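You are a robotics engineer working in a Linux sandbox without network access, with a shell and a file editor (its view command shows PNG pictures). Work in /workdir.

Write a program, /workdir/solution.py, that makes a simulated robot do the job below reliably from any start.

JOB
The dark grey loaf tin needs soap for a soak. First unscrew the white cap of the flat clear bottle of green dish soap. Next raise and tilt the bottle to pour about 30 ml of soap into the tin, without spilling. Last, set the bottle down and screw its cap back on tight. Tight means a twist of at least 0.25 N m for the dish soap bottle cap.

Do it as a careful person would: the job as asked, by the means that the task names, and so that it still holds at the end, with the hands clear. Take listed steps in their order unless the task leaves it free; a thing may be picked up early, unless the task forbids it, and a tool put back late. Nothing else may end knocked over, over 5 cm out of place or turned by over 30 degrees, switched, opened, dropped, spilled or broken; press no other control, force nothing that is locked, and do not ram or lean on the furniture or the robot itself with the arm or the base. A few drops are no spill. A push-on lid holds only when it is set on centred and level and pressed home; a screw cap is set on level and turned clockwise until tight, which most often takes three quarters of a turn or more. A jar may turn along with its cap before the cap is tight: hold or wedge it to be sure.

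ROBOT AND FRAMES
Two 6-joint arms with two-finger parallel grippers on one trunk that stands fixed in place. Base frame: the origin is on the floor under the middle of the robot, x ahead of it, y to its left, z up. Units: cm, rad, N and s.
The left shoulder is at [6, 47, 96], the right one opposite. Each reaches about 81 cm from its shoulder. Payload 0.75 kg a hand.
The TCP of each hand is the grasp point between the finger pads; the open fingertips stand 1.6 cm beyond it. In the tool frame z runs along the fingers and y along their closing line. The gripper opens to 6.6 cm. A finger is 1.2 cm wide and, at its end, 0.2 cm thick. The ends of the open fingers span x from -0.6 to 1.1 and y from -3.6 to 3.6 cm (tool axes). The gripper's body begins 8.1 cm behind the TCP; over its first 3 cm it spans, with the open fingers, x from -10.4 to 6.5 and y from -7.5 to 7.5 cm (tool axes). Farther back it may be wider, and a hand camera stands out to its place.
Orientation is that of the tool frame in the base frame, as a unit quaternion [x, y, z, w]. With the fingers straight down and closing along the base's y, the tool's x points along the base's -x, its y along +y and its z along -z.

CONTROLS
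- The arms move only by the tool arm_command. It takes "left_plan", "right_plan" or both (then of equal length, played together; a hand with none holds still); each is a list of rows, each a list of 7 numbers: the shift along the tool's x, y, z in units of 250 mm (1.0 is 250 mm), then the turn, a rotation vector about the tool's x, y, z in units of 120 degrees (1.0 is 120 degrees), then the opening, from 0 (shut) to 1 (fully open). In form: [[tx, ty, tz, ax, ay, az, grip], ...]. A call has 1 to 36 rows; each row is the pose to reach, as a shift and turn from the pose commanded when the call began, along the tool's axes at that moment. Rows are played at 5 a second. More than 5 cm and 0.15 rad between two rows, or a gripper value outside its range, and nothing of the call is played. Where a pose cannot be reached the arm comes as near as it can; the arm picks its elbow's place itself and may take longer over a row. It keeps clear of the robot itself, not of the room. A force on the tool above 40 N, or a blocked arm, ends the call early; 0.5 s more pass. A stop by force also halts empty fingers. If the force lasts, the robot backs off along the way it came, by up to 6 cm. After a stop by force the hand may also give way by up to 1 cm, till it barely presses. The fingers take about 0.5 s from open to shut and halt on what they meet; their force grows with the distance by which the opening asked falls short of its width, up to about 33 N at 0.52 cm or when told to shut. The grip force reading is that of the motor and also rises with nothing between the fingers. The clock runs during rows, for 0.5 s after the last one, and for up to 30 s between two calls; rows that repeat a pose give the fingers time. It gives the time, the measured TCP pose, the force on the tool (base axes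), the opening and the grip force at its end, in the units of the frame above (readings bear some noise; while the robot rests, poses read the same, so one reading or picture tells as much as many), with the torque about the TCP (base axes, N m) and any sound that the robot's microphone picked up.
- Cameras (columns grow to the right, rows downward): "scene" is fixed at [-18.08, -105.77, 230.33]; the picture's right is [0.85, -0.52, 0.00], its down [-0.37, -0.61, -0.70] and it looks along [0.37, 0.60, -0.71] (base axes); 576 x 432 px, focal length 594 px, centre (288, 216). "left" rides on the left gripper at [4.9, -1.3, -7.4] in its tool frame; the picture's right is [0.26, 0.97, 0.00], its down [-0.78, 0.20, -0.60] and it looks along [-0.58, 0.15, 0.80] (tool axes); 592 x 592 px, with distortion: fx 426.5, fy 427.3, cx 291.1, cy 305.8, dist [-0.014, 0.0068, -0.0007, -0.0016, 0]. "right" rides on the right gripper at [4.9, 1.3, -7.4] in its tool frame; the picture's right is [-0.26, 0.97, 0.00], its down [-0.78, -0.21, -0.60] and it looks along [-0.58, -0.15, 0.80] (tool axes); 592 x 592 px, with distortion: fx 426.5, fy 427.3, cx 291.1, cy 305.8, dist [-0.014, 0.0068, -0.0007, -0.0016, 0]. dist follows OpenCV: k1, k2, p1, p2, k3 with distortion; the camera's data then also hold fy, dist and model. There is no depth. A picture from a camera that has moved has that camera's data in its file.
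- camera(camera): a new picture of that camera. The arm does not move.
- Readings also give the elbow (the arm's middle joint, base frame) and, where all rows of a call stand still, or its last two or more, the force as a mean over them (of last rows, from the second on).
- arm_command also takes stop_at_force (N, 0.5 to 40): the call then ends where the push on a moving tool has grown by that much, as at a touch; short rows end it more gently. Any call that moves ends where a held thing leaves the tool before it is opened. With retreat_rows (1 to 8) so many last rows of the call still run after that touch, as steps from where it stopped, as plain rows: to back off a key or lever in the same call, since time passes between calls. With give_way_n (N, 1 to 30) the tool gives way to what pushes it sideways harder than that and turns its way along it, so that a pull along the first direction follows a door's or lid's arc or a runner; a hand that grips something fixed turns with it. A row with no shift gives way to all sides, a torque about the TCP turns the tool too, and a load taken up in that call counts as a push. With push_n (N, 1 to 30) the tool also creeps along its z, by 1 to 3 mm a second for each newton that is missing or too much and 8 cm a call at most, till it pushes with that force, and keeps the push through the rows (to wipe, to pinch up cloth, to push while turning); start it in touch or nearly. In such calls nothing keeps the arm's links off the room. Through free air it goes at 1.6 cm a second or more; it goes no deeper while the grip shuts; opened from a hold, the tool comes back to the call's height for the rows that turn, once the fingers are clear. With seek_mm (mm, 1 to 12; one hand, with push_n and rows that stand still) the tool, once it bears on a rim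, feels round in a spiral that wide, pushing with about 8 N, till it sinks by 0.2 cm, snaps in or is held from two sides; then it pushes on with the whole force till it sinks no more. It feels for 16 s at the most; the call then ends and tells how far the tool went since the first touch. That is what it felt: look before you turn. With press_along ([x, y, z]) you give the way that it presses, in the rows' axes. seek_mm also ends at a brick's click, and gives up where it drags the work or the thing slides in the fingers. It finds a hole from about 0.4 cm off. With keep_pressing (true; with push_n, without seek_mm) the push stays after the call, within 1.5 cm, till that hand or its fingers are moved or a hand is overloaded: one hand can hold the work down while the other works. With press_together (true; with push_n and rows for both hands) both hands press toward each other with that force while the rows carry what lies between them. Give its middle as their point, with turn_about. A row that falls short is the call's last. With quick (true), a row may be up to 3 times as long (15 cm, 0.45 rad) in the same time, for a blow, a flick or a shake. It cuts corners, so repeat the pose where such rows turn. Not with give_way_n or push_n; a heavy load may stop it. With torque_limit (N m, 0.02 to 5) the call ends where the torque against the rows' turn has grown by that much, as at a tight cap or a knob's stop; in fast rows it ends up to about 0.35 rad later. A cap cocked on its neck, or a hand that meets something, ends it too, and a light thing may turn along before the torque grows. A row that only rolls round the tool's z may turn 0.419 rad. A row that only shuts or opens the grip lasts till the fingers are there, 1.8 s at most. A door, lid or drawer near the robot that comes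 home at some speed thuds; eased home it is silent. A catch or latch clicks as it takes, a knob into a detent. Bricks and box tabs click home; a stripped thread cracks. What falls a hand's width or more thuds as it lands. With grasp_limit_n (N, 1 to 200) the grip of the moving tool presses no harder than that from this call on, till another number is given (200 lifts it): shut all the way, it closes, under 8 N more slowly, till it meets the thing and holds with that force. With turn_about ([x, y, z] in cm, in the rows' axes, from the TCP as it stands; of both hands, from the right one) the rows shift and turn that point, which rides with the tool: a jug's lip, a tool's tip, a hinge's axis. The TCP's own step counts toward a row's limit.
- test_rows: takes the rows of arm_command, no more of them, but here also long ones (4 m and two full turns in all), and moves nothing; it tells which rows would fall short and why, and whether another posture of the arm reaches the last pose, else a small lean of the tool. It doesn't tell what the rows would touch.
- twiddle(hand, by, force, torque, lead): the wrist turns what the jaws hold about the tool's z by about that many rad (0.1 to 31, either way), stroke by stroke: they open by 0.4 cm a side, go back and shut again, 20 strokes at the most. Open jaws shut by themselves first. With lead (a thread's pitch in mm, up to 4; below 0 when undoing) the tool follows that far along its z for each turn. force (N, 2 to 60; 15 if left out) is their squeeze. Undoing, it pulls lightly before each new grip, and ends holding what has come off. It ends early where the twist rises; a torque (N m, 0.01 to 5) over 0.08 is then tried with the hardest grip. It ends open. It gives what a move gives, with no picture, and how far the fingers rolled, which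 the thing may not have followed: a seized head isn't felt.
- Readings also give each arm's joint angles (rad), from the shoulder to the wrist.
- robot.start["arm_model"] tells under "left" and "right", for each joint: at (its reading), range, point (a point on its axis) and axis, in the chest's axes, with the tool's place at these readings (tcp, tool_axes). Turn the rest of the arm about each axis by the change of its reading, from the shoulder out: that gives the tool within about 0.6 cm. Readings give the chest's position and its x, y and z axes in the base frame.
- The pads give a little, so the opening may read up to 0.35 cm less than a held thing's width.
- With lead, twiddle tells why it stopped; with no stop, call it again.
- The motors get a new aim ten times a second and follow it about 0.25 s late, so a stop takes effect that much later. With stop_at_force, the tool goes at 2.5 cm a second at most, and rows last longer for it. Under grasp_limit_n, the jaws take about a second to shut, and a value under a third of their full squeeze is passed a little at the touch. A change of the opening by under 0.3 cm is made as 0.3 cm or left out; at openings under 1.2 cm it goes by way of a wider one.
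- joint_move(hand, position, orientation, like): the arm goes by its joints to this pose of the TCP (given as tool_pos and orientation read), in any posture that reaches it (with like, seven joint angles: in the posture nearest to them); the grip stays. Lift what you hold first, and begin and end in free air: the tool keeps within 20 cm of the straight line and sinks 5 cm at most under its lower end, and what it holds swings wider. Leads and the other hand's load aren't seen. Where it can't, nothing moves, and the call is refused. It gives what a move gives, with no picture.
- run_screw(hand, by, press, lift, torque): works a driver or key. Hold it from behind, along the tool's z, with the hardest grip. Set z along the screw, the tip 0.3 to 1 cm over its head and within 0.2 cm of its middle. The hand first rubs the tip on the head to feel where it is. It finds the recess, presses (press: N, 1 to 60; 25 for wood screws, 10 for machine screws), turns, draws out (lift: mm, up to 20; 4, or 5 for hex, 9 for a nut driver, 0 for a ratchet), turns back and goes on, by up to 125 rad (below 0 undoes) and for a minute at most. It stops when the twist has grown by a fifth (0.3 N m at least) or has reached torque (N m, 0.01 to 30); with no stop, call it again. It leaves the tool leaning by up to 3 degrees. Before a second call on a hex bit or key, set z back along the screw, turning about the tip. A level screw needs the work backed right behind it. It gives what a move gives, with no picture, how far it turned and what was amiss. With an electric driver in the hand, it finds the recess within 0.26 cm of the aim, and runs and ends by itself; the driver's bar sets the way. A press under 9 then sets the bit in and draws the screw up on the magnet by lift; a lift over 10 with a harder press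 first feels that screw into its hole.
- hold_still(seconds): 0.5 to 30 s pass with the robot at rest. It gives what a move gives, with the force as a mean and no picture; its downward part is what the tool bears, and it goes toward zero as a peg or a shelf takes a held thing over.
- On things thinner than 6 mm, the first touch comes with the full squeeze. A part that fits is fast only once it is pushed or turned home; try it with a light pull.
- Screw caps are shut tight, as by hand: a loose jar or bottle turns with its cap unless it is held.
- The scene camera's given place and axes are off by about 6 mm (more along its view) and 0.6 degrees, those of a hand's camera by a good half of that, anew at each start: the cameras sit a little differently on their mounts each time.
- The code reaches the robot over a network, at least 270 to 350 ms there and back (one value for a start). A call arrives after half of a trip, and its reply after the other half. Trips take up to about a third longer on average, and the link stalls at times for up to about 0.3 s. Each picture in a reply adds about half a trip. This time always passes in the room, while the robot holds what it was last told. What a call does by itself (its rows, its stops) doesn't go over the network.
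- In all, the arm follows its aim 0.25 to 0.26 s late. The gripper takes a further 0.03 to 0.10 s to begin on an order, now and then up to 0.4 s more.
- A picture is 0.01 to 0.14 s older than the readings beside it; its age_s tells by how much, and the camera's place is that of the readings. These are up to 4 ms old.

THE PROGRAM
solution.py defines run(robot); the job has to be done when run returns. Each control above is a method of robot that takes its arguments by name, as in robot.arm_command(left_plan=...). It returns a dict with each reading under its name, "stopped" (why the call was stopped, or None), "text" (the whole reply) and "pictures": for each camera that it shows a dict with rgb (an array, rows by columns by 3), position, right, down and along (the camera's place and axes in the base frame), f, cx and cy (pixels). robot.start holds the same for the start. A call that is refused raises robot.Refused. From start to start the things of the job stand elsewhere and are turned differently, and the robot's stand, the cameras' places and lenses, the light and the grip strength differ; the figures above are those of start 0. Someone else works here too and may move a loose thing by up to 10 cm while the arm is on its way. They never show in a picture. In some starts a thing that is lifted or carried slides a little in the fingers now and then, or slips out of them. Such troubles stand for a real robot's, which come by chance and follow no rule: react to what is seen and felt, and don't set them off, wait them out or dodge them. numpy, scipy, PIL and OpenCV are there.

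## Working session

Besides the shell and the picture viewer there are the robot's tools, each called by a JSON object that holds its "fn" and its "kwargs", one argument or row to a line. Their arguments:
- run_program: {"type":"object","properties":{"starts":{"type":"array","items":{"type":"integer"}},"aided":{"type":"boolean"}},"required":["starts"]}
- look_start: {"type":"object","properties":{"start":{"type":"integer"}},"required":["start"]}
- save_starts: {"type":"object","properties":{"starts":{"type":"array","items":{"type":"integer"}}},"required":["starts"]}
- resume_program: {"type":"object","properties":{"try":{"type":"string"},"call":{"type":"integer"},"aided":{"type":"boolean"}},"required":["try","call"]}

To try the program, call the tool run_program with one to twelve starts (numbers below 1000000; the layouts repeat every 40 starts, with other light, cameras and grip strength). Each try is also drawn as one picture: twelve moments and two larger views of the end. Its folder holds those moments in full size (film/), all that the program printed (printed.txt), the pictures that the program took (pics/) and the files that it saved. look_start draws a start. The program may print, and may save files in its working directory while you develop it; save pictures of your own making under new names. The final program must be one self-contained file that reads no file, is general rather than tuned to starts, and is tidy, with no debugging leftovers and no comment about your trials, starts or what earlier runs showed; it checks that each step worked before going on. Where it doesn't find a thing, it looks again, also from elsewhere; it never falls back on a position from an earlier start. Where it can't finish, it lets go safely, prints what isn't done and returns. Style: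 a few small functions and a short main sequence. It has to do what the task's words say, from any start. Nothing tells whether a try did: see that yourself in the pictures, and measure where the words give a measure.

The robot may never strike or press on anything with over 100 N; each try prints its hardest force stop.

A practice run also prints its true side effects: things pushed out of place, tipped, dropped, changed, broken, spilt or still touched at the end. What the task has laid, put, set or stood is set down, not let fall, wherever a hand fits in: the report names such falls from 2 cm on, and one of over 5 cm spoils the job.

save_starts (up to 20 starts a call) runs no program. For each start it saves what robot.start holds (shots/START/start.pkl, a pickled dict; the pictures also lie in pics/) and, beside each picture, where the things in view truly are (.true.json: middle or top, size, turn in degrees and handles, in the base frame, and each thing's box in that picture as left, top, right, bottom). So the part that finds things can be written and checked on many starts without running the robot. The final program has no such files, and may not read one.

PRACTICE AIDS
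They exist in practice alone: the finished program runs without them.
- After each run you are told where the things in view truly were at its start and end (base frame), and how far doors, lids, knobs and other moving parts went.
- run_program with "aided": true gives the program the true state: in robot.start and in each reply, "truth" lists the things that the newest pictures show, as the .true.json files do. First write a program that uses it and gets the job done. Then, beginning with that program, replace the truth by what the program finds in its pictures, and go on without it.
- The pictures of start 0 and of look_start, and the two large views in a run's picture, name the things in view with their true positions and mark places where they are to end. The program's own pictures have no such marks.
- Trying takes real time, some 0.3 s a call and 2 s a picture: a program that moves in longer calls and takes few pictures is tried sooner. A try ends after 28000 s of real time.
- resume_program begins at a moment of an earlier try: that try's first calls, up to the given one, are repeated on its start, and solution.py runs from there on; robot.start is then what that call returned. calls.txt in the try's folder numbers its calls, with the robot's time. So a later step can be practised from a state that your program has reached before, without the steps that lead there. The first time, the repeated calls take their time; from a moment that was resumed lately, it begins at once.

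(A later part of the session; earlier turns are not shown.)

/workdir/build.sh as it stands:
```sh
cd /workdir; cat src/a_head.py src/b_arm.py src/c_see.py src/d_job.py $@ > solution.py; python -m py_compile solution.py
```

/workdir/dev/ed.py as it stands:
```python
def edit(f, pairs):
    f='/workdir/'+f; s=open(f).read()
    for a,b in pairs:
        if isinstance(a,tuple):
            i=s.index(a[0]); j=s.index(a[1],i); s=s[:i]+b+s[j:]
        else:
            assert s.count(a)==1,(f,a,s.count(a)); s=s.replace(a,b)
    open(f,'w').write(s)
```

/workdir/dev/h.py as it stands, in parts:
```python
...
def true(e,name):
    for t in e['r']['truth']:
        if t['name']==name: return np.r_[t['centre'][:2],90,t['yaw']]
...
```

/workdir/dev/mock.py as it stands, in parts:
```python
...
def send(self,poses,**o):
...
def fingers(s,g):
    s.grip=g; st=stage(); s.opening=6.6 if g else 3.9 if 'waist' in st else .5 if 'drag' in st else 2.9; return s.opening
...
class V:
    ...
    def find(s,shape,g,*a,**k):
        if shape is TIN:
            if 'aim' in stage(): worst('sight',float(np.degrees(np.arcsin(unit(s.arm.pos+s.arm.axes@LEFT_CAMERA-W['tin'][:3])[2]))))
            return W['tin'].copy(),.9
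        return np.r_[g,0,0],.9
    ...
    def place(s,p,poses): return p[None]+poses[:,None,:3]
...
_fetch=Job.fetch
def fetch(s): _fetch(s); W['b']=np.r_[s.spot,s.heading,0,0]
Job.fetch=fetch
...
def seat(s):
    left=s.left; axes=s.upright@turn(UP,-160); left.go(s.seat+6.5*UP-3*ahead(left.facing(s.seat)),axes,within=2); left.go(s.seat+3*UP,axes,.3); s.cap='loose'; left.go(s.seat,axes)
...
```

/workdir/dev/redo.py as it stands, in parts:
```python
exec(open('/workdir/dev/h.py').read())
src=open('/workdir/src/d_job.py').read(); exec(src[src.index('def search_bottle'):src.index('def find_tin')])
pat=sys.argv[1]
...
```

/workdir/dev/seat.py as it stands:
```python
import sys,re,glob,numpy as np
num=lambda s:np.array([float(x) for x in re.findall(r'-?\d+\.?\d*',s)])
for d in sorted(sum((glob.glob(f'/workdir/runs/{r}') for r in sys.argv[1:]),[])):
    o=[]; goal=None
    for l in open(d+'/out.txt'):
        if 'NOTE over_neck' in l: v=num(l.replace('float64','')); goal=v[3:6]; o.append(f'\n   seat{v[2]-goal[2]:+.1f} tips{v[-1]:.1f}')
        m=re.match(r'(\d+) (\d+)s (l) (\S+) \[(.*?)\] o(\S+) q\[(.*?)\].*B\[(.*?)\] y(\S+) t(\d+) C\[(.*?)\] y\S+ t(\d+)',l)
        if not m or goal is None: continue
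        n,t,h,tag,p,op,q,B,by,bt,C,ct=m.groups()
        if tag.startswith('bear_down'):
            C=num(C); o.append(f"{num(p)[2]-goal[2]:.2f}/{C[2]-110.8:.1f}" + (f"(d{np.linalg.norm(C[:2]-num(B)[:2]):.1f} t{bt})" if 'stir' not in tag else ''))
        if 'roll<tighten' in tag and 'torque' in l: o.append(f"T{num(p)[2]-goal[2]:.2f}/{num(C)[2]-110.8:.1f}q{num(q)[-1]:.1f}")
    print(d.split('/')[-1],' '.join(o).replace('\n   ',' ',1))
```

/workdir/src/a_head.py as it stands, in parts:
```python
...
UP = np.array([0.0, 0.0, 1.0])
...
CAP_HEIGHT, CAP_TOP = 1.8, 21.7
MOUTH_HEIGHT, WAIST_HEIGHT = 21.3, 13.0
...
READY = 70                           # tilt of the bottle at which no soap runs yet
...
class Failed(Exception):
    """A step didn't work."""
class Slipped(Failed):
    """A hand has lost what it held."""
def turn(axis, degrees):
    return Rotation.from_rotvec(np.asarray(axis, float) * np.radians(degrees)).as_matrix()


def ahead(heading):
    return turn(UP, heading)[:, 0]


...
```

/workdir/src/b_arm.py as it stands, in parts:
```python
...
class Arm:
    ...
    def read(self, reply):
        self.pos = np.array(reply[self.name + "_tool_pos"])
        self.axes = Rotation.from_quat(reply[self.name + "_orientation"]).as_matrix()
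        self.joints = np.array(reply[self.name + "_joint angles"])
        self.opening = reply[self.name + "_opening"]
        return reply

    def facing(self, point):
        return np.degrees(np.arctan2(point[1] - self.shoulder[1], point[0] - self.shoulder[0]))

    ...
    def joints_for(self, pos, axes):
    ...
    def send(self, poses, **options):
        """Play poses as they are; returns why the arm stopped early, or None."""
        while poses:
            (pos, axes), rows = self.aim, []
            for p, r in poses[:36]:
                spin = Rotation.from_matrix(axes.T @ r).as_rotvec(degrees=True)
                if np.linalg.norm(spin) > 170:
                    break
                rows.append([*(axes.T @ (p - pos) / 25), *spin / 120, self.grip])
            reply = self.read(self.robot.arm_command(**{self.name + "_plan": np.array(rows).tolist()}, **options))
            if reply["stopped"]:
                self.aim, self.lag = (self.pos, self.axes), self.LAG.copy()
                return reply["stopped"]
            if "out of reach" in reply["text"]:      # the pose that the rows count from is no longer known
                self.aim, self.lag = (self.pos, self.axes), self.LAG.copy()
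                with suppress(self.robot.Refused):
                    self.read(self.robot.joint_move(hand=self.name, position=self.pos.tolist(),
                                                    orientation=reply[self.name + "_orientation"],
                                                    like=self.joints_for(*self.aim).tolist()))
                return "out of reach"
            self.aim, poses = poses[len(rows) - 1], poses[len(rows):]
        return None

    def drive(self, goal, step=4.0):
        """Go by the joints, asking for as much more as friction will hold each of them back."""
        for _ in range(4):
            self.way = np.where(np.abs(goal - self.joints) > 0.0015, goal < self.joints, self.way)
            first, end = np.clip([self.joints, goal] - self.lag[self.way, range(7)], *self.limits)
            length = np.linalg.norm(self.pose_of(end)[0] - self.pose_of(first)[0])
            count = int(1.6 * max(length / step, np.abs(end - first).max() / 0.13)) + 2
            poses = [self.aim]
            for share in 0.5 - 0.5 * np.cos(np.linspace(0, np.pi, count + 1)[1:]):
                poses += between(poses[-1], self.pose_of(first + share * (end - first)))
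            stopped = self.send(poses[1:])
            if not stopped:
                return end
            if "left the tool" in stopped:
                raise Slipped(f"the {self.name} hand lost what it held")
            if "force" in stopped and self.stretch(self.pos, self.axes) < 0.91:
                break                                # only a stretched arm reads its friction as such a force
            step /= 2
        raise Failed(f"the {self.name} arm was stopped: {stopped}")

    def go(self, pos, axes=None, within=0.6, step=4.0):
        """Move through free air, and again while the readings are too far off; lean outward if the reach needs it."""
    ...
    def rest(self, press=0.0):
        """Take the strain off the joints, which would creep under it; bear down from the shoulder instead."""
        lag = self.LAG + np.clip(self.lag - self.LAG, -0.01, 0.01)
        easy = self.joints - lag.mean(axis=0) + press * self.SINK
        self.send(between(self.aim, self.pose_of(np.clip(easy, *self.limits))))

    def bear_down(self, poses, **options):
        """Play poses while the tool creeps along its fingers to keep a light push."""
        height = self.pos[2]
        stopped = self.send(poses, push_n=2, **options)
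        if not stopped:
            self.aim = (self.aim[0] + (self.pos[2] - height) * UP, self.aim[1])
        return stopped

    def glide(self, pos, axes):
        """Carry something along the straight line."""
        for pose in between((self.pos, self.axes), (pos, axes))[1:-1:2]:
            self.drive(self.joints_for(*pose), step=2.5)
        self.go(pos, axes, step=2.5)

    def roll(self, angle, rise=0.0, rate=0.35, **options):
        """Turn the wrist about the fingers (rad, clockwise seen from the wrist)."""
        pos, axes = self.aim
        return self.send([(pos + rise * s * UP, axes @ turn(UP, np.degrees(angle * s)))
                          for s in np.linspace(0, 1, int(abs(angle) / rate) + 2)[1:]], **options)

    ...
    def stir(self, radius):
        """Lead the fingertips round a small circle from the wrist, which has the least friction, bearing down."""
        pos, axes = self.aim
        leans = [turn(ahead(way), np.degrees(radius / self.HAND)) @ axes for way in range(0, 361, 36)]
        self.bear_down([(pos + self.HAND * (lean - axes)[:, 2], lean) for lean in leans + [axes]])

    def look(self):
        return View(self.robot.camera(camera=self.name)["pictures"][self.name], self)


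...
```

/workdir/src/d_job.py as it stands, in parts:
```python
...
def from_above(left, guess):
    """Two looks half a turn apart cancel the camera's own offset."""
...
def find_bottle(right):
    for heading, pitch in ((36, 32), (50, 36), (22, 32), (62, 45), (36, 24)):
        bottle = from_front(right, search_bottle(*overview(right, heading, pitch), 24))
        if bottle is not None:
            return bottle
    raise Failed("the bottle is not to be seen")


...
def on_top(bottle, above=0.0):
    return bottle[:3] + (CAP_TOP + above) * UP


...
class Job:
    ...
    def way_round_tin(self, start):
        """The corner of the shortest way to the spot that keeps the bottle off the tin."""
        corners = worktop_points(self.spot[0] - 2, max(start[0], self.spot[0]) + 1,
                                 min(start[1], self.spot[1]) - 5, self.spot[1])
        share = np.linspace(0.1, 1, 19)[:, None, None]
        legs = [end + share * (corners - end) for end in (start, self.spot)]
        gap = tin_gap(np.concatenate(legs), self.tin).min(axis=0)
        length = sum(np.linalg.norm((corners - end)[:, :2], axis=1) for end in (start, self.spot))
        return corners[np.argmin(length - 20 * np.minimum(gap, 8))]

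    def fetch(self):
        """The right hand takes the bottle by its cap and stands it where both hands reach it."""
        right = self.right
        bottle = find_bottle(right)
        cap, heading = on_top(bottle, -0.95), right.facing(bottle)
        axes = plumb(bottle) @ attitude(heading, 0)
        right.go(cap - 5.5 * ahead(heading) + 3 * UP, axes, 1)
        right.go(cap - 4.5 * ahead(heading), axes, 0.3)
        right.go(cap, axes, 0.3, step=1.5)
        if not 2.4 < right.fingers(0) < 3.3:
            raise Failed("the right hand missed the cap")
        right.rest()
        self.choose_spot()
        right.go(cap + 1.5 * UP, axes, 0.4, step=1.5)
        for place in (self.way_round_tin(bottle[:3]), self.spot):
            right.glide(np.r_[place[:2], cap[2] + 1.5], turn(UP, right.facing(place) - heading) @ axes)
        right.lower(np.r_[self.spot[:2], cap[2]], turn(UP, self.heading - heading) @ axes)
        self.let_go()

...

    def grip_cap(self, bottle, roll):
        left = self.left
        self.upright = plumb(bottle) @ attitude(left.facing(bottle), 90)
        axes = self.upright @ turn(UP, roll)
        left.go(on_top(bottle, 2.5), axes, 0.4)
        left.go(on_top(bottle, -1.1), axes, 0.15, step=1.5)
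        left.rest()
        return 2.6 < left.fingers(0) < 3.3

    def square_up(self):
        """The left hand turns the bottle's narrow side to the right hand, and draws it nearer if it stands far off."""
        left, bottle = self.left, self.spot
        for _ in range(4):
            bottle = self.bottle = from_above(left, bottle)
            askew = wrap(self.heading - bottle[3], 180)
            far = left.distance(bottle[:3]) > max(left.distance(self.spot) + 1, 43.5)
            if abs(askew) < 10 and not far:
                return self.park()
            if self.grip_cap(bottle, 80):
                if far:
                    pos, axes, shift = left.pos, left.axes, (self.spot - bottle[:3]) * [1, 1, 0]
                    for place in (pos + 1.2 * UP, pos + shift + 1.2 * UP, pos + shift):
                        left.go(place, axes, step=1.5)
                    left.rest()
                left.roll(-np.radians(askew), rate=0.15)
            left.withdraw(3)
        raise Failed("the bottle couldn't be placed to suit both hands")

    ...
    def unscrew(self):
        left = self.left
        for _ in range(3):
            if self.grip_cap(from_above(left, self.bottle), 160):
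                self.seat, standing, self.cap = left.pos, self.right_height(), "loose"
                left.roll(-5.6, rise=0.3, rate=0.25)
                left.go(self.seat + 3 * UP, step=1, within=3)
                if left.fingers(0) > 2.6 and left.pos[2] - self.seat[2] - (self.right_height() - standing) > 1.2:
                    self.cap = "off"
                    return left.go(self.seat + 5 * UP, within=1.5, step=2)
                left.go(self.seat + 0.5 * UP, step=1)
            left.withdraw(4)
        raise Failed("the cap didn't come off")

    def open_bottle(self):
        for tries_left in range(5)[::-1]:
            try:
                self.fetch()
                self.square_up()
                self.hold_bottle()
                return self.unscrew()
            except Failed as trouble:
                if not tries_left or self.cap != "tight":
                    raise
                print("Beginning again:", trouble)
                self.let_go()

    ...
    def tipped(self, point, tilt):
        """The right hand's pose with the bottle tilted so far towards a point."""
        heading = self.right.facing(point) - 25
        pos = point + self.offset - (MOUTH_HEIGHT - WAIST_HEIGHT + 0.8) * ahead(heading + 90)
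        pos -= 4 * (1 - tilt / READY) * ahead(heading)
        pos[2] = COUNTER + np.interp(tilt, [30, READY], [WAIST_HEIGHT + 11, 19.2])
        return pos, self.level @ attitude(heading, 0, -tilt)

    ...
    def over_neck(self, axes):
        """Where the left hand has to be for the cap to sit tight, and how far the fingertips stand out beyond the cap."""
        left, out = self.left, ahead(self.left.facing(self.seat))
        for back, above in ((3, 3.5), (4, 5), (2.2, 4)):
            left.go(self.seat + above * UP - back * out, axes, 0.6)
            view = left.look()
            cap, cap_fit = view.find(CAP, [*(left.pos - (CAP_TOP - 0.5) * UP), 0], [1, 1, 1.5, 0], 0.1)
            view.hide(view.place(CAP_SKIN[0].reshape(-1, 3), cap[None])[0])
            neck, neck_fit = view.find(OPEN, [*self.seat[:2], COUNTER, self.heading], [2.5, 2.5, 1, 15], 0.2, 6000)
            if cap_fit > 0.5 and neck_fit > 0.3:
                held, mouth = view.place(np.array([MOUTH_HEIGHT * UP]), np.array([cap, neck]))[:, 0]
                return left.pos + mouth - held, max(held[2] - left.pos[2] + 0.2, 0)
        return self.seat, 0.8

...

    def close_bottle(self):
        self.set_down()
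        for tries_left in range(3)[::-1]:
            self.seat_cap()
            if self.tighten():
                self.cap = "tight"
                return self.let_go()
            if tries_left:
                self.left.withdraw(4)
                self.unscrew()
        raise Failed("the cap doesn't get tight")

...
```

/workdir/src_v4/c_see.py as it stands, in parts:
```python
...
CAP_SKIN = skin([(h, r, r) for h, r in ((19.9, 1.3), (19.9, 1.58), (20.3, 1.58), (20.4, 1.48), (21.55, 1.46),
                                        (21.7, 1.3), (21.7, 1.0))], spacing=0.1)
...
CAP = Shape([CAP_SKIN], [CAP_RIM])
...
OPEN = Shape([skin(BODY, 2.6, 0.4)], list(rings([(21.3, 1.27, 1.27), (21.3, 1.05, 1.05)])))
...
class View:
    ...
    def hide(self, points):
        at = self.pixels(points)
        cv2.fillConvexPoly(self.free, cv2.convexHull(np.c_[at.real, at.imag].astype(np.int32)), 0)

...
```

```bash
cd /workdir && cp -r src src_v6 && python dev/mock.py 0 0 2>&1 | grep -E "^Btin|^tilt|^handtin" | cut -c1-300; python - <<'E'
import sys; sys.path.insert(0,'dev')
from ed import edit
edit('src/b_arm.py',[
('''        self.opening = reply[self.name + "_opening"]
''','''        self.opening, self.twist = reply[self.name + "_opening"], abs(reply[self.name + "_moment"][2])
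'''),
(('''            if reply["stopped"]:''','''            self.aim, poses = poses[len'''),
'''            if reply["stopped"] or "out of reach" in reply["text"]:
                self.aim, self.lag = (self.pos, self.axes), self.LAG.copy()
                if not reply["stopped"]:
                    self.anchor()
                return reply["stopped"] or "out of reach"
'''),
('''    def drive(self, goal''','''    def anchor(self):
        """Command the aim outright, where the robot has shifted the pose that the rows count from."""
        with suppress(self.robot.Refused):
            self.read(self.robot.joint_move(hand=self.name, position=self.aim[0].tolist(),
                                            orientation=Rotation.from_matrix(self.aim[1]).as_quat().tolist(),
                                            like=self.joints_for(*self.aim).tolist()))

    def drive(self, goal'''),
(('''    def bear_down(self''','''    def glide('''),'''    def bear_down(self, poses):
        """Play poses while the tool creeps along its fingers to keep a light push."""
        height = self.pos[2]
        if not self.send(poses, push_n=2):
            self.aim = (self.aim[0] + (self.pos[2] - height) * UP, self.aim[1])

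'''),
])
edit('src/d_job.py',[
('20 * np.minimum(gap, 8)','20 * np.minimum(gap, 9.5)'),
('''    def fetch(self):''','''    def fetch(self, bottle):'''),
('''        bottle = find_bottle(right)
        cap, heading''','''        cap, heading'''),
('''            try:
                self.fetch()''','''            bottle = find_bottle(self.right)
            try:
                self.fetch(bottle)'''),
('''    def grip_cap(self, bottle, roll):
        left = self.left
        self.upright''','''    def grip_cap(self, roll, depth):
        """The left hand takes the cap from above; much deeper, its fingertips would reach the bottle's shoulder."""
        left, bottle = self.left, self.bottle
        self.upright'''),
('on_top(bottle, -1.1), axes, 0.15','on_top(bottle, -depth), axes, 0.15'),
('self.grip_cap(bottle, 80)','self.grip_cap(80, 0.4)'),
('''            if self.grip_cap(from_above(left, self.bottle), 160):''','''            self.bottle = from_above(left, self.bottle)
            if self.grip_cap(160, 0.75):'''),
('np.interp(tilt, [30, READY], [WAIST_HEIGHT + 11, 19.2])','np.interp(tilt, [0, 30, READY], [29, 24, 19.2])'),
(('''        left, out = self.left, ahead(self.left.facing(self.seat))''','''    def close_bottle'''),
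'''        left, neck = self.left, self.bottle
        for back, above in ((1.7, 6), (2.4, 3), (2.6, 3.5), (2.2, 4)):
            left.go(on_top(neck, above) - back * ahead(left.facing(neck)), axes, 0.8)
            view = left.look()
            cap, cap_fit = view.find(CAP, [*(left.pos - (CAP_TOP - 0.5) * UP), 0], [1, 1, 1.5, 0], 0.1)
            view.hide(view.place(CAP_SKIN[0].reshape(-1, 3), cap[None])[0])
            found, fit = view.find(OPEN, [*neck[:2], self.bottle[2], self.heading], [3, 3, 0.3, 15], 0.2, 8000)
            held, mouth = view.place(np.array([MOUTH_HEIGHT * UP]), np.array([cap, found]))[:, 0]
            if above < 6 and cap_fit > 0.5 and fit > 0.35 and np.linalg.norm((found - neck)[:2]) < 0.8:
                return left.pos + mouth - held, max(held[2] - left.pos[2] + 0.2, 0)
            if fit > 0.3:
                neck = found
        return np.r_[neck[:2], self.seat[2]], 0.5

    def feel_for_thread(self, goal, tips):
        """Bear down on the cap and lead it round until it has sunk over the rim; tells whether it has."""
        left = self.left
        left.bear_down([left.aim] * 12)
        sunk = max(self.seat[2] + 0.8, goal[2] + 0.7, left.pos[2] - tips - 0.85)
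        for radius in (0.3, 0.45, 0.55, 0.45, 0.7, 0.85, 1.0):
            if left.pos[2] > sunk and left.opening > 2.5:
                left.stir(radius)
        left.lag = left.LAG.copy()
        left.anchor()
        return goal[2] - 0.6 < left.pos[2] < sunk

    def seat_cap(self):
        left, axes = self.left, self.upright @ turn(UP, -160)
        for _ in range(4):
            goal, tips = self.over_neck(axes)
            left.go(goal + 3.5 * UP, axes, 0.3)
            left.go(goal + 2.5 * UP, axes, 0.12, step=1)
            seated = self.feel_for_thread(goal, tips)
            if left.opening < 2.5:
                raise Slipped("the cap is lost")
            if seated:
                self.cap = "loose"
                return
            left.go(goal + 4 * UP, axes, 1, step=1)
        raise Failed("the cap didn't go onto the neck")

    def tighten(self):
        """Turn clockwise, stroke by stroke, until the twist is high twice in a row; tells whether the cap ran true."""
        left, stops, turned = self.left, 0, 0
        for _ in range(8):
            before = left.joints[6]
            left.roll(before + 2.8, rise=-0.15, rate=0.15, torque_limit=0.33)
            turned += before - left.joints[6]
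            stops = stops + 1 if left.twist > 0.32 else 0
            left.rest()
            if stops > 1 and before - left.joints[6] < 0.6:
                return turned > 3
            left.fingers(0.8)
            left.roll(left.joints[6], rise=np.clip(self.seat[2] + 0.3 - left.pos[2], -1.5, 0.3))
            left.fingers(0)
        return False

'''),
])
E
sed -i 's/^def fetch(s): _fetch(s);/def fetch(s,b): _fetch(s,b);/' dev/mock.py; python dev/mock.py 0 0 2>&1 | cut -c1-300
```

```text
handtin [(2.26, 39, 'roll<pour'), (2.32, 15, 'roll<pour'), (2.33, 5, 'roll<pour')]
tilt [(40.0, 11, 'aim_mouth<pour'), (34.68, 34, 'aim_mouth<pour'), (34.68, 32, 'aim_mouth<pour')]
tiltmax [(70.0, 39, 'aim_mouth<pour'), (70.0, 38, 'aim_mouth<pour'), (70.0, 37, 'aim_mouth<pour')]
Btin [(1.69, 39, 'carry<aim_mouth<pour'), (2.19, 31, 'carry<aim_mouth<pour'), (2.21, 4, 'set_down<close_bottle')]
9 25.0 [51.1 25.6] [32.  19.5 90. ] ['drag2', 'About 30 ml of 30 ml are in the tin; the cap is tight.']
17 35.0 [66.4 21.3] [39.5 21.  90. ] ['drag8', 'drag7', 'About 30 ml of 30 ml are in the tin; the cap is tight.']
30 25.0 [50.5 24.2] [30.5 15.5 90. ] ['drag3', 'About 30 ml of 30 ml are in the tin; the cap is tight.']
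37 25.0 [51.  21.8] [30.5 22.5 90. ] ['drag2', 'About 30 ml of 30 ml are in the tin; the cap is tight.']
lim [(0.03, 10, 'overview<find_bottle<open_bottle'), (0.03, 13, 'overview<find_bottle<open_bottle'), (0.03, 38, 'overview<find_tin<pull_tin')]
LR [(4.07, 0, 'seat<close_bottle'), (4.07, 3, 'seat<close_bottle'), (4.07, 19, 'seat<close_bottle')]
handtin [(2.26, 39, 'roll<pour'), (2.32, 15, 'roll<pour'), (2.33, 5, 'roll<pour')]
handB [(3.06, 17, 'drag_tin<drag<return_tin'), (14.67, 18, 'overview<find_bottle<open_bottle'), (15.09, 39, 'overview<find_bottle<open_bottle')]
Lbottle [(10.19, 18, 'set_down<close_bottle'), (12.1, 24, 'set_down<close_bottle'), (12.16, 38, 'set_down<close_bottle')]
tilt [(40.0, 11, 'aim_mouth<pour'), (34.68, 34, 'aim_mouth<pour'), (34.68, 32, 'aim_mouth<pour')]
tiltmax [(70.0, 39, 'aim_mouth<pour'), (70.0, 38, 'aim_mouth<pour'), (70.0, 37, 'aim_mouth<pour')]
Btin [(3.08, 24, 'carry<raise_bottle<pour'), (3.19, 38, 'carry<raise_bottle<pour'), (3.76, 37, 'carry<raise_bottle<pour')]
LRpour [(12.76, 8, 'roll<pour'), (12.78, 2, 'roll<pour'), (12.98, 22, 'roll<pour')]
sight [(54.38, 16, 'find<aim_mouth<pour'), (54.4, 39, 'find<aim_mouth<pour'), (56.24, 29, 'find<aim_mouth<pour')]
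```

```bash
cd /workdir && sh build.sh dev/hook.py && python -m pyflakes solution.py 2>/dev/null | head; python -c "import ast;ast.parse(open('/workdir/solution.py').read())"
```

```text
(no output)
```

{"fn": "run_program", "kwargs": {
  "starts": [43,56,79,57,49,70,77,46,47,51,52,55],
  "aided": true
}}

```text
start 43: the program ran to its end; ended at 455 s after 208 calls; force stops 0; side effects: none; picture: runs/027_start43/film.png
truly, at the start (base frame, cm): dish soap bottle middle [67.7, -16.9, 100.7], turned 115.0 degrees; loaf tin middle [58.3, 18.2, 93.5], turned -7.0 degrees; dish brush middle [37.0, 75.0, 92.0], turned -90.0 degrees; porridge bowl middle [65.5, 38.5, 93.4], turned -90.0 degrees
truly, at the end (base frame, cm): dish soap bottle middle [35.6, 20.9, 100.7], turned 61.0 degrees; loaf tin middle [58.3, 18.2, 93.5], turned -7.0 degrees; dish soap bottle cap middle [35.6, 20.9, 110.8], turned 112.0 degrees; top drawer middle [52.5, 13.4, 77.4], slid to 0.0 (shut 0.0, open 42.0); dish brush middle [37.0, 75.0, 92.0], turned -90.0 degrees
truly, parts that move: tap spout turns from 0 (shut) to -70 (open) degrees: 0 at the start, 0 to 0 on the way, 0 at the end; tap lever turns from 0 (shut) to 26 (open) degrees: 0 at the start, 0 to 0 on the way, 0 at the end; tap temperature collar turns from 0 (shut) to 88 (open) degrees: -0 at the start, -0 to -0 on the way, -0 at the end; top drawer slides from 0 (shut) to 420 (open) mm: 0 at the start, 0 to 0 on the way, 0 at the end; kettle switch turns from 0 (shut) to 14 (open) degrees: 0 at the start, 0 to 0 on the way, 0 at the end; spray bottle trigger turns from 0 (shut) to 20 (open) degrees: -0 at the start, -0 to -0 on the way, -0 at the end
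About 30 ml of 30 ml are in the tin; the cap is tight.

start 56: the program ran to its end; ended at 644 s after 297 calls; force stops 0; side effects: none; picture: runs/027_start56/film.png
truly, at the start (base frame, cm): dish soap bottle middle [69.1, -11.8, 100.7], turned -27.0 degrees; loaf tin middle [62.3, 14.7, 93.5], turned 73.0 degrees; dish brush middle [42.0, 80.0, 92.0], turned -90.0 degrees
truly, at the end (base frame, cm): dish soap bottle middle [40.8, 19.8, 100.7], turned 62.0 degrees; loaf tin middle [62.3, 14.7, 93.5], turned 73.0 degrees; dish soap bottle cap middle [40.2, 35.2, 90.9], turned -122.0 degrees; top drawer middle [57.5, 18.4, 77.4], slid to 0.0 (shut 0.0, open 42.0); dish brush middle [42.0, 80.0, 92.0], turned -90.0 degrees
truly, parts that move: tap spout turns from 0 (shut) to -70 (open) degrees: 0 at the start, 0 to 0 on the way, 0 at the end; tap lever turns from 0 (shut) to 26 (open) degrees: 0 at the start, 0 to 0 on the way, 0 at the end; tap temperature collar turns from 0 (shut) to 88 (open) degrees: -0 at the start, -0 to -0 on the way, -0 at the end; top drawer slides from 0 (shut) to 420 (open) mm: 0 at the start, 0 to 0 on the way, 0 at the end; spray bottle trigger turns from 0 (shut) to 20 (open) degrees: -0 at the start, -0 to -0 on the way, -0 at the end; second drawer slides from 0 (shut) to 420 (open) mm: 0 at the start, 0 to 0 on the way, 0 at the end
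The job is not finished: the cap didn't go onto the neck
About 29 ml of 30 ml are in the tin; the cap is off.

start 79: the program ran to its end; ended at 503 s after 224 calls; force stops 0; side effects: none; picture: runs/027_start79/film.png
truly, at the start (base frame, cm): dish soap bottle middle [56.1, -20.4, 100.7], turned 165.0 degrees; loaf tin middle [52.0, -0.6, 93.5], turned 89.0 degrees; dish brush middle [32.0, 60.0, 92.0], turned -90.0 degrees; dish soap bottle cap middle [56.1, -20.4, 110.8], turned 165.0 degrees; mug of coffee middle [59.0, 51.5, 94.7], turned -120.0 degrees; greasy spoon middle [60.0, 41.0, 90.9], turned 3.0 degrees; used fork middle [60.0, 36.0, 91.1], turned -6.0 degrees; porridge bowl middle [60.5, 23.5, 93.4], turned -90.0 degrees
truly, at the end (base frame, cm): dish soap bottle middle [35.0, 17.3, 100.7], turned -118.0 degrees; loaf tin middle [52.0, -0.6, 93.5], turned 89.0 degrees; dish soap bottle cap middle [35.0, 17.3, 110.8], turned -69.0 degrees; porridge bowl middle [60.5, 23.5, 93.4], turned -90.0 degrees; mug of coffee middle [59.0, 51.5, 94.7], turned -120.0 degrees
truly, parts that move: spray bottle trigger turns from 0 (shut) to 20 (open) degrees: -0 at the start, -0 to -0 on the way, -0 at the end; kettle switch turns from 0 (shut) to 14 (open) degrees: 0 at the start, 0 to 0 on the way, 0 at the end; top drawer slides from 0 (shut) to 420 (open) mm: 0 at the start, 0 to 0 on the way, 0 at the end; kettle lid turns from 0 (shut) to 82 (open) degrees: -0 at the start, -0 to -0 on the way, -0 at the end; dial turns from 0 (shut) to 355 (open) degrees: 0 at the start, 0 to 0 on the way, 0 at the end
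About 28 ml of 30 ml are in the tin; the cap is tight.

start 57: the program ran to its end; ended at 535 s after 230 calls; force stops 0; side effects: none; picture: runs/027_start57/film.png
truly, at the start (base frame, cm): dish soap bottle middle [55.1, -4.9, 100.7], turned -15.0 degrees; loaf tin middle [67.1, 22.0, 93.5], turned -3.0 degrees; dish brush middle [42.0, 80.0, 92.0], turned -90.0 degrees
truly, at the end (base frame, cm): dish soap bottle middle [38.7, 21.5, 100.7], turned 67.0 degrees; loaf tin middle [66.3, 22.5, 93.5], turned 3.0 degrees; dish soap bottle cap middle [38.7, 21.5, 110.8], turned 11.0 degrees; top drawer middle [57.5, 18.4, 77.4], slid to 0.0 (shut 0.0, open 42.0)
truly, parts that move: top drawer slides from 0 (shut) to 420 (open) mm: 0 at the start, 0 to 0 on the way, 0 at the end
About 28 ml of 30 ml are in the tin; the cap is tight.

start 49: the program ran to its end; ended at 610 s after 267 calls; force stops 0; side effects: none; picture: runs/027_start49/film.png
truly, at the start (base frame, cm): dish soap bottle middle [51.4, -2.8, 100.7], turned 35.0 degrees; loaf tin middle [52.0, 27.0, 93.5], turned -90.0 degrees; porridge bowl middle [60.5, 48.5, 93.4], turned -90.0 degrees; dish brush middle [32.0, 85.0, 92.0], turned -90.0 degrees; used fork middle [60.0, 61.0, 91.1], turned -6.0 degrees
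truly, at the end (base frame, cm): dish soap bottle middle [29.4, 18.2, 100.7], turned 71.0 degrees; loaf tin middle [52.0, 27.0, 93.5], turned -90.0 degrees; dish soap bottle cap middle [29.4, 18.2, 110.8], turned 12.0 degrees; top drawer middle [47.5, 23.4, 77.4], slid to 0.0 (shut 0.0, open 42.0); porridge bowl middle [60.5, 48.5, 93.4], turned -90.0 degrees
truly, parts that move: tap lever turns from 0 (shut) to 26 (open) degrees: 0 at the start, 0 to 0 on the way, 0 at the end; top drawer slides from 0 (shut) to 420 (open) mm: 0 at the start, 0 to 0 on the way, 0 at the end; spray bottle trigger turns from 0 (shut) to 20 (open) degrees: -0 at the start, -0 to -0 on the way, -0 at the end
About 29 ml of 30 ml are in the tin; the cap is tight.

start 70: the program ran to its end; ended at 561 s after 242 calls; force stops 0; side effects: none; picture: runs/027_start70/film.png
truly, at the start (base frame, cm): dish soap bottle middle [63.2, -6.4, 100.7], turned -43.0 degrees; loaf tin middle [52.2, 26.8, 93.5], turned -175.0 degrees; porridge bowl middle [60.5, 43.5, 93.4], turned -90.0 degrees; dish brush middle [32.0, 80.0, 92.0], turned -90.0 degrees; used fork middle [60.0, 56.0, 91.1], turned -6.0 degrees; greasy spoon middle [60.0, 61.0, 90.9], turned 3.0 degrees; mug of coffee middle [59.0, 71.5, 94.7], turned -120.0 degrees
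truly, at the end (base frame, cm): dish soap bottle middle [30.0, 19.0, 100.7], turned 70.0 degrees; loaf tin middle [52.1, 28.8, 93.6], turned -170.0 degrees; dish soap bottle cap middle [30.0, 19.0, 110.8], turned 124.0 degrees; top drawer middle [47.5, 18.4, 77.4], slid to 0.0 (shut 0.0, open 42.0); dish brush middle [32.0, 80.0, 92.0], turned -90.0 degrees; porridge bowl middle [60.5, 43.6, 93.4], turned -91.0 degrees
truly, parts that move: top drawer slides from 0 (shut) to 420 (open) mm: 0 at the start, 0 to 0 on the way, 0 at the end; kettle switch turns from 0 (shut) to 14 (open) degrees: 0 at the start, 0 to 0 on the way, 0 at the end; second drawer slides from 0 (shut) to 420 (open) mm: 0 at the start, 0 to 0 on the way, 0 at the end; tap spout turns from 0 (shut) to -70 (open) degrees: 0 at the start, 0 to 0 on the way, 0 at the end; tap lever turns from 0 (shut) to 26 (open) degrees: 0 at the start, 0 to 0 on the way, 0 at the end; tap temperature collar turns from 0 (shut) to 88 (open) degrees: -0 at the start, -0 to -0 on the way, -0 at the end; spray bottle trigger turns from 0 (shut) to 20 (open) degrees: -0 at the start, -0 to -0 on the way, -0 at the end; kettle lid turns from 0 (shut) to 82 (open) degrees: -0 at the start, -0 to -0 on the way, -0 at the end
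About 29 ml of 30 ml are in the tin; the cap is tight.

start 77: the program ran to its end; ended at 511 s after 225 calls; force stops 0; side effects: none; picture: runs/027_start77/film.png
truly, at the start (base frame, cm): dish soap bottle middle [57.9, -1.5, 100.7], turned -76.0 degrees; loaf tin middle [52.0, 23.3, 93.5], turned 169.0 degrees; porridge bowl middle [60.5, 43.5, 93.4], turned -90.0 degrees; dish brush middle [32.0, 80.0, 92.0], turned -90.0 degrees; used fork middle [60.0, 56.0, 91.1], turned -6.0 degrees; greasy spoon middle [60.0, 61.0, 90.9], turned 3.0 degrees; mug of coffee middle [59.0, 71.5, 94.7], turned -120.0 degrees
truly, at the end (base frame, cm): dish soap bottle middle [30.3, 11.4, 100.7], turned -117.0 degrees; loaf tin middle [44.3, 19.1, 93.5], turned 171.0 degrees; dish soap bottle cap middle [30.3, 11.4, 110.8], turned -64.0 degrees; top drawer middle [47.5, 18.4, 77.4], slid to 0.0 (shut 0.0, open 42.0); dish brush middle [32.0, 80.0, 92.0], turned -90.0 degrees; porridge bowl middle [60.5, 43.5, 93.4], turned -90.0 degrees
truly, parts that move: top drawer slides from 0 (shut) to 420 (open) mm: 0 at the start, 0 to 0 on the way, 0 at the end; kettle switch turns from 0 (shut) to 14 (open) degrees: 0 at the start, 0 to 0 on the way, 0 at the end; second drawer slides from 0 (shut) to 420 (open) mm: 0 at the start, 0 to 0 on the way, 0 at the end; spray bottle trigger turns from 0 (shut) to 20 (open) degrees: -0 at the start, -0 to -0 on the way, -0 at the end
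About 30 ml of 30 ml are in the tin; the cap is tight.

start 46: the program ran to its end; ended at 500 s after 229 calls; force stops 0; side effects: none; picture: runs/027_start46/film.png
truly, at the start (base frame, cm): dish soap bottle middle [62.4, -10.0, 100.7], turned 102.0 degrees; loaf tin middle [53.7, 11.9, 93.5], turned 79.0 degrees; porridge bowl middle [60.5, 43.5, 93.4], turned -90.0 degrees; dish brush middle [32.0, 80.0, 92.0], turned -90.0 degrees; used fork middle [60.0, 56.0, 91.1], turned -6.0 degrees; greasy spoon middle [60.0, 61.0, 90.9], turned 3.0 degrees; mug of coffee middle [59.0, 71.5, 94.7], turned -120.0 degrees
truly, at the end (base frame, cm): dish soap bottle middle [34.4, 19.9, 100.7], turned 66.0 degrees; loaf tin middle [53.7, 11.9, 93.5], turned 79.0 degrees; dish soap bottle cap middle [34.4, 19.9, 110.8], turned 129.0 degrees; top drawer middle [47.5, 18.4, 77.4], slid to 0.0 (shut 0.0, open 42.0); used mug middle [71.0, 6.5, 94.7], turned -140.0 degrees
truly, parts that move: tap spout turns from 0 (shut) to -70 (open) degrees: 0 at the start, 0 to 0 on the way, 0 at the end; tap lever turns from 0 (shut) to 26 (open) degrees: 0 at the start, 0 to 0 on the way, 0 at the end; tap temperature collar turns from 0 (shut) to 88 (open) degrees: -0 at the start, -0 to -0 on the way, -0 at the end; top drawer slides from 0 (shut) to 420 (open) mm: 0 at the start, 0 to 0 on the way, 0 at the end; spray bottle trigger turns from 0 (shut) to 20 (open) degrees: -0 at the start, -0 to -0 on the way, -0 at the end
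About 28 ml of 30 ml are in the tin; the cap is tight.

start 47: the program ran to its end; ended at 578 s after 257 calls; force stops 0; side effects: none; picture: runs/027_start47/film.png
truly, at the start (base frame, cm): dish soap bottle middle [53.5, -7.5, 100.7], turned -102.0 degrees; loaf tin middle [50.7, 16.9, 93.5], turned 106.0 degrees; porridge bowl middle [60.5, 43.5, 93.4], turned -90.0 degrees; dish brush middle [32.0, 80.0, 92.0], turned -90.0 degrees; used fork middle [60.0, 56.0, 91.1], turned -6.0 degrees; greasy spoon middle [60.0, 61.0, 90.9], turned 3.0 degrees; mug of coffee middle [59.0, 71.5, 94.7], turned -120.0 degrees
truly, at the end (base frame, cm): dish soap bottle middle [32.3, 22.0, 100.7], turned -110.0 degrees; loaf tin middle [50.7, 16.9, 93.5], turned 106.0 degrees; dish soap bottle cap middle [32.3, 22.0, 110.8], turned 0.0 degrees; top drawer middle [47.5, 18.4, 77.4], slid to 0.0 (shut 0.0, open 42.0); dish brush middle [32.0, 80.0, 92.0], turned -90.0 degrees; porridge bowl middle [60.5, 43.5, 93.4], turned -90.0 degrees
truly, parts that move: tap lever turns from 0 (shut) to 26 (open) degrees: 0 at the start, 0 to 0 on the way, 0 at the end; top drawer slides from 0 (shut) to 420 (open) mm: 0 at the start, 0 to 0 on the way, 0 at the end; second drawer slides from 0 (shut) to 420 (open) mm: 0 at the start, 0 to 0 on the way, 0 at the end; spray bottle trigger turns from 0 (shut) to 20 (open) degrees: -0 at the start, -0 to -0 on the way, -0 at the end
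About 29 ml of 30 ml are in the tin; the cap is tight.

start 51: the program ran to its end; ended at 485 s after 219 calls; force stops 0; side effects: none; picture: runs/027_start51/film.png
truly, at the start (base frame, cm): dish soap bottle middle [57.8, -19.7, 100.7], turned 66.0 degrees; loaf tin middle [57.0, 19.5, 93.5], turned 166.0 degrees; dish brush middle [32.0, 75.0, 92.0], turned -90.0 degrees; porridge bowl middle [60.5, 38.5, 93.4], turned -90.0 degrees; dish soap bottle cap middle [57.8, -19.7, 110.8], turned 67.0 degrees; used fork middle [60.0, 51.0, 91.1], turned -6.0 degrees; mug of coffee middle [59.0, 66.5, 94.7], turned -120.0 degrees; greasy spoon middle [60.0, 56.0, 90.9], turned 3.0 degrees
truly, at the end (base frame, cm): dish soap bottle middle [31.3, 20.2, 100.7], turned 69.0 degrees; loaf tin middle [57.0, 19.5, 93.5], turned 166.0 degrees; dish soap bottle cap middle [31.3, 20.2, 110.8], turned 124.0 degrees; top drawer middle [47.5, 13.4, 77.4], slid to 0.0 (shut 0.0, open 42.0); porridge bowl middle [60.5, 38.5, 93.4], turned -90.0 degrees
truly, parts that move: tap spout turns from 0 (shut) to -70 (open) degrees: 0 at the start, 0 to 0 on the way, 0 at the end; tap lever turns from 0 (shut) to 26 (open) degrees: 0 at the start, 0 to 0 on the way, 0 at the end; tap temperature collar turns from 0 (shut) to 88 (open) degrees: -0 at the start, -0 to -0 on the way, -0 at the end; top drawer slides from 0 (shut) to 420 (open) mm: 0 at the start, 0 to 0 on the way, 0 at the end; kettle lid turns from 0 (shut) to 82 (open) degrees: -0 at the start, -0 to -0 on the way, -0 at the end; spray bottle trigger turns from 0 (shut) to 20 (open) degrees: -0 at the start, -0 to -0 on the way, -0 at the end; kettle switch turns from 0 (shut) to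 14 (open) degrees: 0 at the start, 0 to 0 on the way, 0 at the end
About 29 ml of 30 ml are in the tin; the cap is tight.

start 52: the program ran to its end; ended at 463 s after 206 calls; force stops 0; side effects: none; picture: runs/027_start52/film.png
truly, at the start (base frame, cm): dish soap bottle middle [55.4, -12.0, 100.7], turned -22.0 degrees; loaf tin middle [52.7, 21.6, 93.5], turned 174.0 degrees; dish brush middle [32.0, 75.0, 92.0], turned -90.0 degrees; porridge bowl middle [60.5, 38.5, 93.4], turned -90.0 degrees; used fork middle [60.0, 51.0, 91.1], turned -6.0 degrees; mug of coffee middle [59.0, 66.5, 94.7], turned -120.0 degrees; greasy spoon middle [60.0, 56.0, 90.9], turned 3.0 degrees; dish soap bottle cap middle [55.4, -12.0, 110.8], turned -22.0 degrees
truly, at the end (base frame, cm): dish soap bottle middle [31.0, 19.3, 100.7], turned 71.0 degrees; loaf tin middle [52.7, 21.6, 93.5], turned 174.0 degrees; dish soap bottle cap middle [31.0, 19.3, 110.8], turned 125.0 degrees; porridge bowl middle [60.5, 38.5, 93.4], turned -90.0 degrees
truly, parts that move: tap lever turns from 0 (shut) to 26 (open) degrees: 0 at the start, 0 to 0 on the way, 0 at the end; tap spout turns from 0 (shut) to -70 (open) degrees: 0 at the start, 0 to 0 on the way, 0 at the end; tap temperature collar turns from 0 (shut) to 88 (open) degrees: -0 at the start, -0 to -0 on the way, -0 at the end; top drawer slides from 0 (shut) to 420 (open) mm: 0 at the start, 0 to 0 on the way, 0 at the end; spray bottle trigger turns from 0 (shut) to 20 (open) degrees: -0 at the start, -0 to -0 on the way, -0 at the end; kettle switch turns from 0 (shut) to 14 (open) degrees: 0 at the start, 0 to 0 on the way, 0 at the end
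About 28 ml of 30 ml are in the tin; the cap is tight.

start 55: the program ran to its end; ended at 561 s after 243 calls; force stops 0; side effects: none; picture: runs/027_start55/film.png
truly, at the start (base frame, cm): dish soap bottle middle [60.2, -24.0, 100.7], turned 162.0 degrees; loaf tin middle [53.3, 14.9, 93.5], turned -177.0 degrees; dish brush middle [32.0, 70.0, 92.0], turned -90.0 degrees; dish soap bottle cap middle [60.2, -24.0, 110.8], turned 162.0 degrees; mug of coffee middle [59.0, 61.5, 94.7], turned -120.0 degrees; porridge bowl middle [60.5, 33.5, 93.4], turned -90.0 degrees; used fork middle [60.0, 46.0, 91.1], turned -6.0 degrees; greasy spoon middle [60.0, 51.0, 90.9], turned 3.0 degrees
truly, at the end (base frame, cm): dish soap bottle middle [35.3, 17.9, 100.7], turned -116.0 degrees; loaf tin middle [53.3, 14.9, 93.5], turned -177.0 degrees; dish soap bottle cap middle [35.3, 17.9, 110.8], turned -63.0 degrees; top drawer middle [47.5, 8.4, 77.4], slid to 0.0 (shut 0.0, open 42.0); dish brush middle [32.0, 70.0, 92.0], turned -90.0 degrees; used mug middle [71.0, -3.5, 94.7], turned -140.0 degrees; porridge bowl middle [60.5, 33.5, 93.4], turned -90.0 degrees
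truly, parts that move: tap spout turns from 0 (shut) to -70 (open) degrees: 0 at the start, 0 to 0 on the way, 0 at the end; tap lever turns from 0 (shut) to 26 (open) degrees: 0 at the start, 0 to 0 on the way, 0 at the end; tap temperature collar turns from 0 (shut) to 88 (open) degrees: -0 at the start, -0 to -0 on the way, -0 at the end; top drawer slides from 0 (shut) to 420 (open) mm: 0 at the start, 0 to 0 on the way, 0 at the end; kettle switch turns from 0 (shut) to 14 (open) degrees: 0 at the start, 0 to 0 on the way, 0 at the end; kettle lid turns from 0 (shut) to 82 (open) degrees: -0 at the start, -0 to -0 on the way, -0 at the end; spray bottle trigger turns from 0 (shut) to 20 (open) degrees: -0 at the start, -0 to -0 on the way, -0 at the end
About 28 ml of 30 ml are in the tin; the cap is tight.
```

```bash
cd /workdir; python dev/sum.py 027 | cut -c1-520; python dev/seat.py "027_*" | cut -c1-260
```

```text
43 454s T.82 B.45 C.73 O.42 stir2 str2 Mz.47,.57 B[35.6,20.9,100.7] y61 t0 C[110.8] y112 t0 | 4@PIC13; dry8 8,8,14,19,18,23,26,28,28,30 at[-4.2 -0.8] off[0.0 -0.3] shown1.0
46 500s T.73 B.46 C.81 O.41 stir3 str4 Mz.53,.52 B[34.4,19.9,100.7] y66 t0 C[110.8] y129 t0 | dry8 2,7,9,12,17,18,21,23,26,28 at[-0.0 1.1] off[0.6 0.9] shown0.8
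47 577s T.71 B.48 C.83 O.45 stir17 str4 Mz.52,.53 B[32.3,22.0,100.7] y-110 t0 C[110.8] y0 t0 | dry7 2,7,11,14,17,24,26,29 at[-0.3 -1.3] off[0.7 1.2] shown1.0
49 610s T.75 B.48 C.75 O.46 stir27 str3 Mz.53,.52 B[29.4,18.2,100.7] y71 t0 C[110.8] y12 t0 | 4@PIC14; dry7 4,10,12,15,18,20,24,26,29 at[6.6 -1.2] off[0.3 0.7] shown0.9
51 485s T.83 B.48 C.80 O.49 stir1 str2 Mz.49,.52 B[31.3,20.2,100.7] y69 t0 C[110.8] y124 t0 | 4@PIC13; 4@PIC14; dry8 5,9,12,15,18,23,23,24,27,28,29 at[-4.3 -0.9] off[-0.6 -1.6] shown1.0
52 463s T.81 B.46 C.80 O.46 stir3 str2 Mz.44,.58 B[31.0,19.3,100.7] y71 t0 C[110.8] y125 t0 | 4@PIC14; dry6 4,8,15,15,21,21,25,28 at[-3.6 -0.2] off[0.2 -0.0] shown1.0
55 561s T.78 B.33 C.74 O.44 stir15 str2 Mz.4,.55 B[35.3,17.9,100.7] y-116 t0 C[110.8] y-63 t0 | 4 NONE@PIC1; 4 NONE@PIC2; dry9 3,10,10,13,16,21,22,26,28 at[1.5 -1.6] off[-2.1 -0.7] shown1.0
56 643s T.72 B.47 C.75 O.44 stir28 str1 Mz B[40.8,19.8,100.7] y62 t0 C[90.9] y-122 t0 | 4@PIC14; dry8 2,2,12,12,12,21,23,24,29 at[-3.2 -0.1] off[-0.9 0.0] shown0.7; "The job is not finished: the cap didn't go onto the neck"
57 535s T.80 B.50 C.81 O.46 stir0 str3 Mz.57,.58 B[38.7,21.5,100.7] y67 t0 C[110.8] y11 t0 | drag_tin dragged=[-5.24 -5.78 0.]; dry6 10,15,15,19,22,24,26,28 at[-4.6 -0.4] off[0.4 -0.5] shown1.0; drag_tin dragged=[-1.26 1.31 0.]
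70 561s T.56 B.46 C.72 O.44 stir6 str2 Mz.56,.5 B[30.0,19.0,100.7] y70 t0 C[110.8] y124 t0 | drag_tin dragged=[-2.37 -4.03 0.]; 4@PIC14; dry7 4,9,12,18,23,23,27,29 at[-3.3 -0.8] off[-0.6 -0.4] shown1.0; drag_tin dragged=[-0.63 -0.98 0.]
77 511s T.78 B.43 C.83 O.47 stir1 str2 Mz.54,.56 B[30.3,11.4,100.7] y-117 t0 C[110.8] y-64 t0 | drag_tin dragged=[-1.15 -0.59 0.]; drag_tin dragged=[-1.98 -1.87 0.]; dry9 7,11,17,19,21,24,30 at[0.8 -0.7] off[-1.1 -0.0] shown1.0
79 503s T.77 B.48 C.85 O.45 stir3 str2 Mz.57,.55 B[35.0,17.3,100.7] y-118 t0 C[110.8] y-69 t0 | 3@PIC14; dry9 2,6,9,9,16,18,18,24,28 at[2.0 -0.9] off[-1.5 1.5] shown0.8
027_start43  seat+0.1 tips0.5 1.52/1.4(d0.2 t0) 1.50/1.4 0.39/0.3 T0.10/0.0q-2.0 T0.42/0.1q-0.1
027_start46  seat+0.2 tips0.5 1.89/1.8(d0.3 t1) 1.59/1.5 1.56/1.5 0.59/0.5 T0.26/0.1q-2.1 T0.44/0.1q-0.1
027_start47  seat+0.1 tips0.8 1.89/1.9(d0.5 t1) 1.86/1.9 1.86/1.8 1.46/1.4 1.41/1.4 1.35/1.4 0.77/0.8 
   seat+0.3 tips0.8 2.13/1.9(d0.7 t2) 1.77/1.5 1.67/1.4 1.64/1.4 1.63/1.4 1.64/1.4 1.61/1.4 1.63/1.4 
   seat+0.3 tips0.8 2.09/1.7(d0.8 t2) 2.07/1.6 1.82/1.4 1.20/0.7 0.78/0.3 T0.36/0.1q-1.9 T0.56/0.1q-0.1
027_start49  seat+0.2 tips0.6 1.68/1.5(d0.4 t1) 1.64/1.4 1.62/1.4 1.64/1.4 1.63/1.4 1.64/1.4 1.66/1.5 1.65/1.5 
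   seat+0.1 tips0.6 1.61/1.5(d0.5 t1) 1.58/1.5 1.53/1.4 1.54/1.4 1.53/1.4 1.52/1.4 1.54/1.4 1.56/1.5 
   seat+0.2 tips0.6 1.68/1.5(d0.7 t1) 1.67/1.5 1.63/1.4 1.61/1.4 1.62/1.4 1.61/1.4 1.61/1.4 1.20/1.0 
   seat+0.2 tips0.6 1.65/1.5(d0.6 t1) 1.60/1.4 1.64/1.5 1.62/1.5 1.60/1.5 1.62/1.5 0.76/0.6 T0.35/0.1q-1.1 T0.41/0.1q-0.1
027_start51  seat+0.2 tips0.5 1.37/1.2(d0.2 t2) 0.50/0.3 T0.35/0.2q-2.0 T0.44/0.1q-0.1
027_start52  seat-0.1 tips0.2 1.48/1.5(d0.1 t1) 1.50/1.5 1.10/1.1 0.33/0.3 T0.05/0.0q-1.9 T0.16/0.1q-0.1
027_start55  seat+0.2 tips0.5 1.69/1.5(d0.4 t1) 1.69/1.5 1.70/1.5 1.62/1.4 1.69/1.5 1.63/1.4 1.67/1.5 1.65/1.4 
   seat+0.4 tips0.5 1.76/1.4(d0.4 t0) 1.72/1.4 1.74/1.4 1.72/1.4 1.73/1.4 1.74/1.4 1.75/1.4 1.76/1.4 
   seat+0.2 tips0.5 1.69/1.5(d0.4 t1) 0.61/0.4 T0.23/0.0q-2.0 T0.73/0.0q-0.1
027_start56  seat+0.5 tips0.9 1.85/1.4(d0.7 t0) 1.84/1.4 1.82/1.4 1.80/1.4 1.82/1.4 1.82/1.4 1.81/1.4 1.83/1.4 
   seat+0.1 tips0.5 2.24/1.8(d0.7 t1) 2.18/1.7 2.28/1.8 1.89/1.4 1.90/1.4 1.81/1.4 1.80/1.4 1.84/1.4 
   seat+0.0 tips0.5 1.91/1.5(d0.7 t1) 1.82/1.4 1.81/1.4 1.80/1.4 1.78/1.4 1.78/1.4 1.75/1.4 1.80/1.4 
   seat+0.1 tips0.5 2.31/1.8(d0.7 t1) 1.92/1.4 1.89/1.4 1.88/1.4 1.88/1.4 1.88/1.4 1.87/1.4 1.84/1.4
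027_start57  seat+0.3 tips0.7 1.05/0.9(d0.1 t0) T0.44/0.0q-0.9 T0.49/0.1q-0.1
027_start70  seat+0.2 tips0.3 1.61/1.5(d0.3 t1) 1.63/1.5 1.63/1.5 1.64/1.5 1.63/1.5 1.61/1.5 0.65/0.5 T0.16/0.0q-1.9 T0.35/0.0q-0.1
027_start77  seat+0.3 tips0.7 1.67/1.4(d0.1 t0) 0.65/0.4 T0.35/0.1q-2.0 T0.64/0.1q-0.1
027_start79  seat-0.2 tips0.4 1.62/1.6(d0.1 t3) 1.62/1.6 1.59/1.6 0.48/0.5 T0.07/0.0q-2.1 T0.18/0.1q-0.1
```

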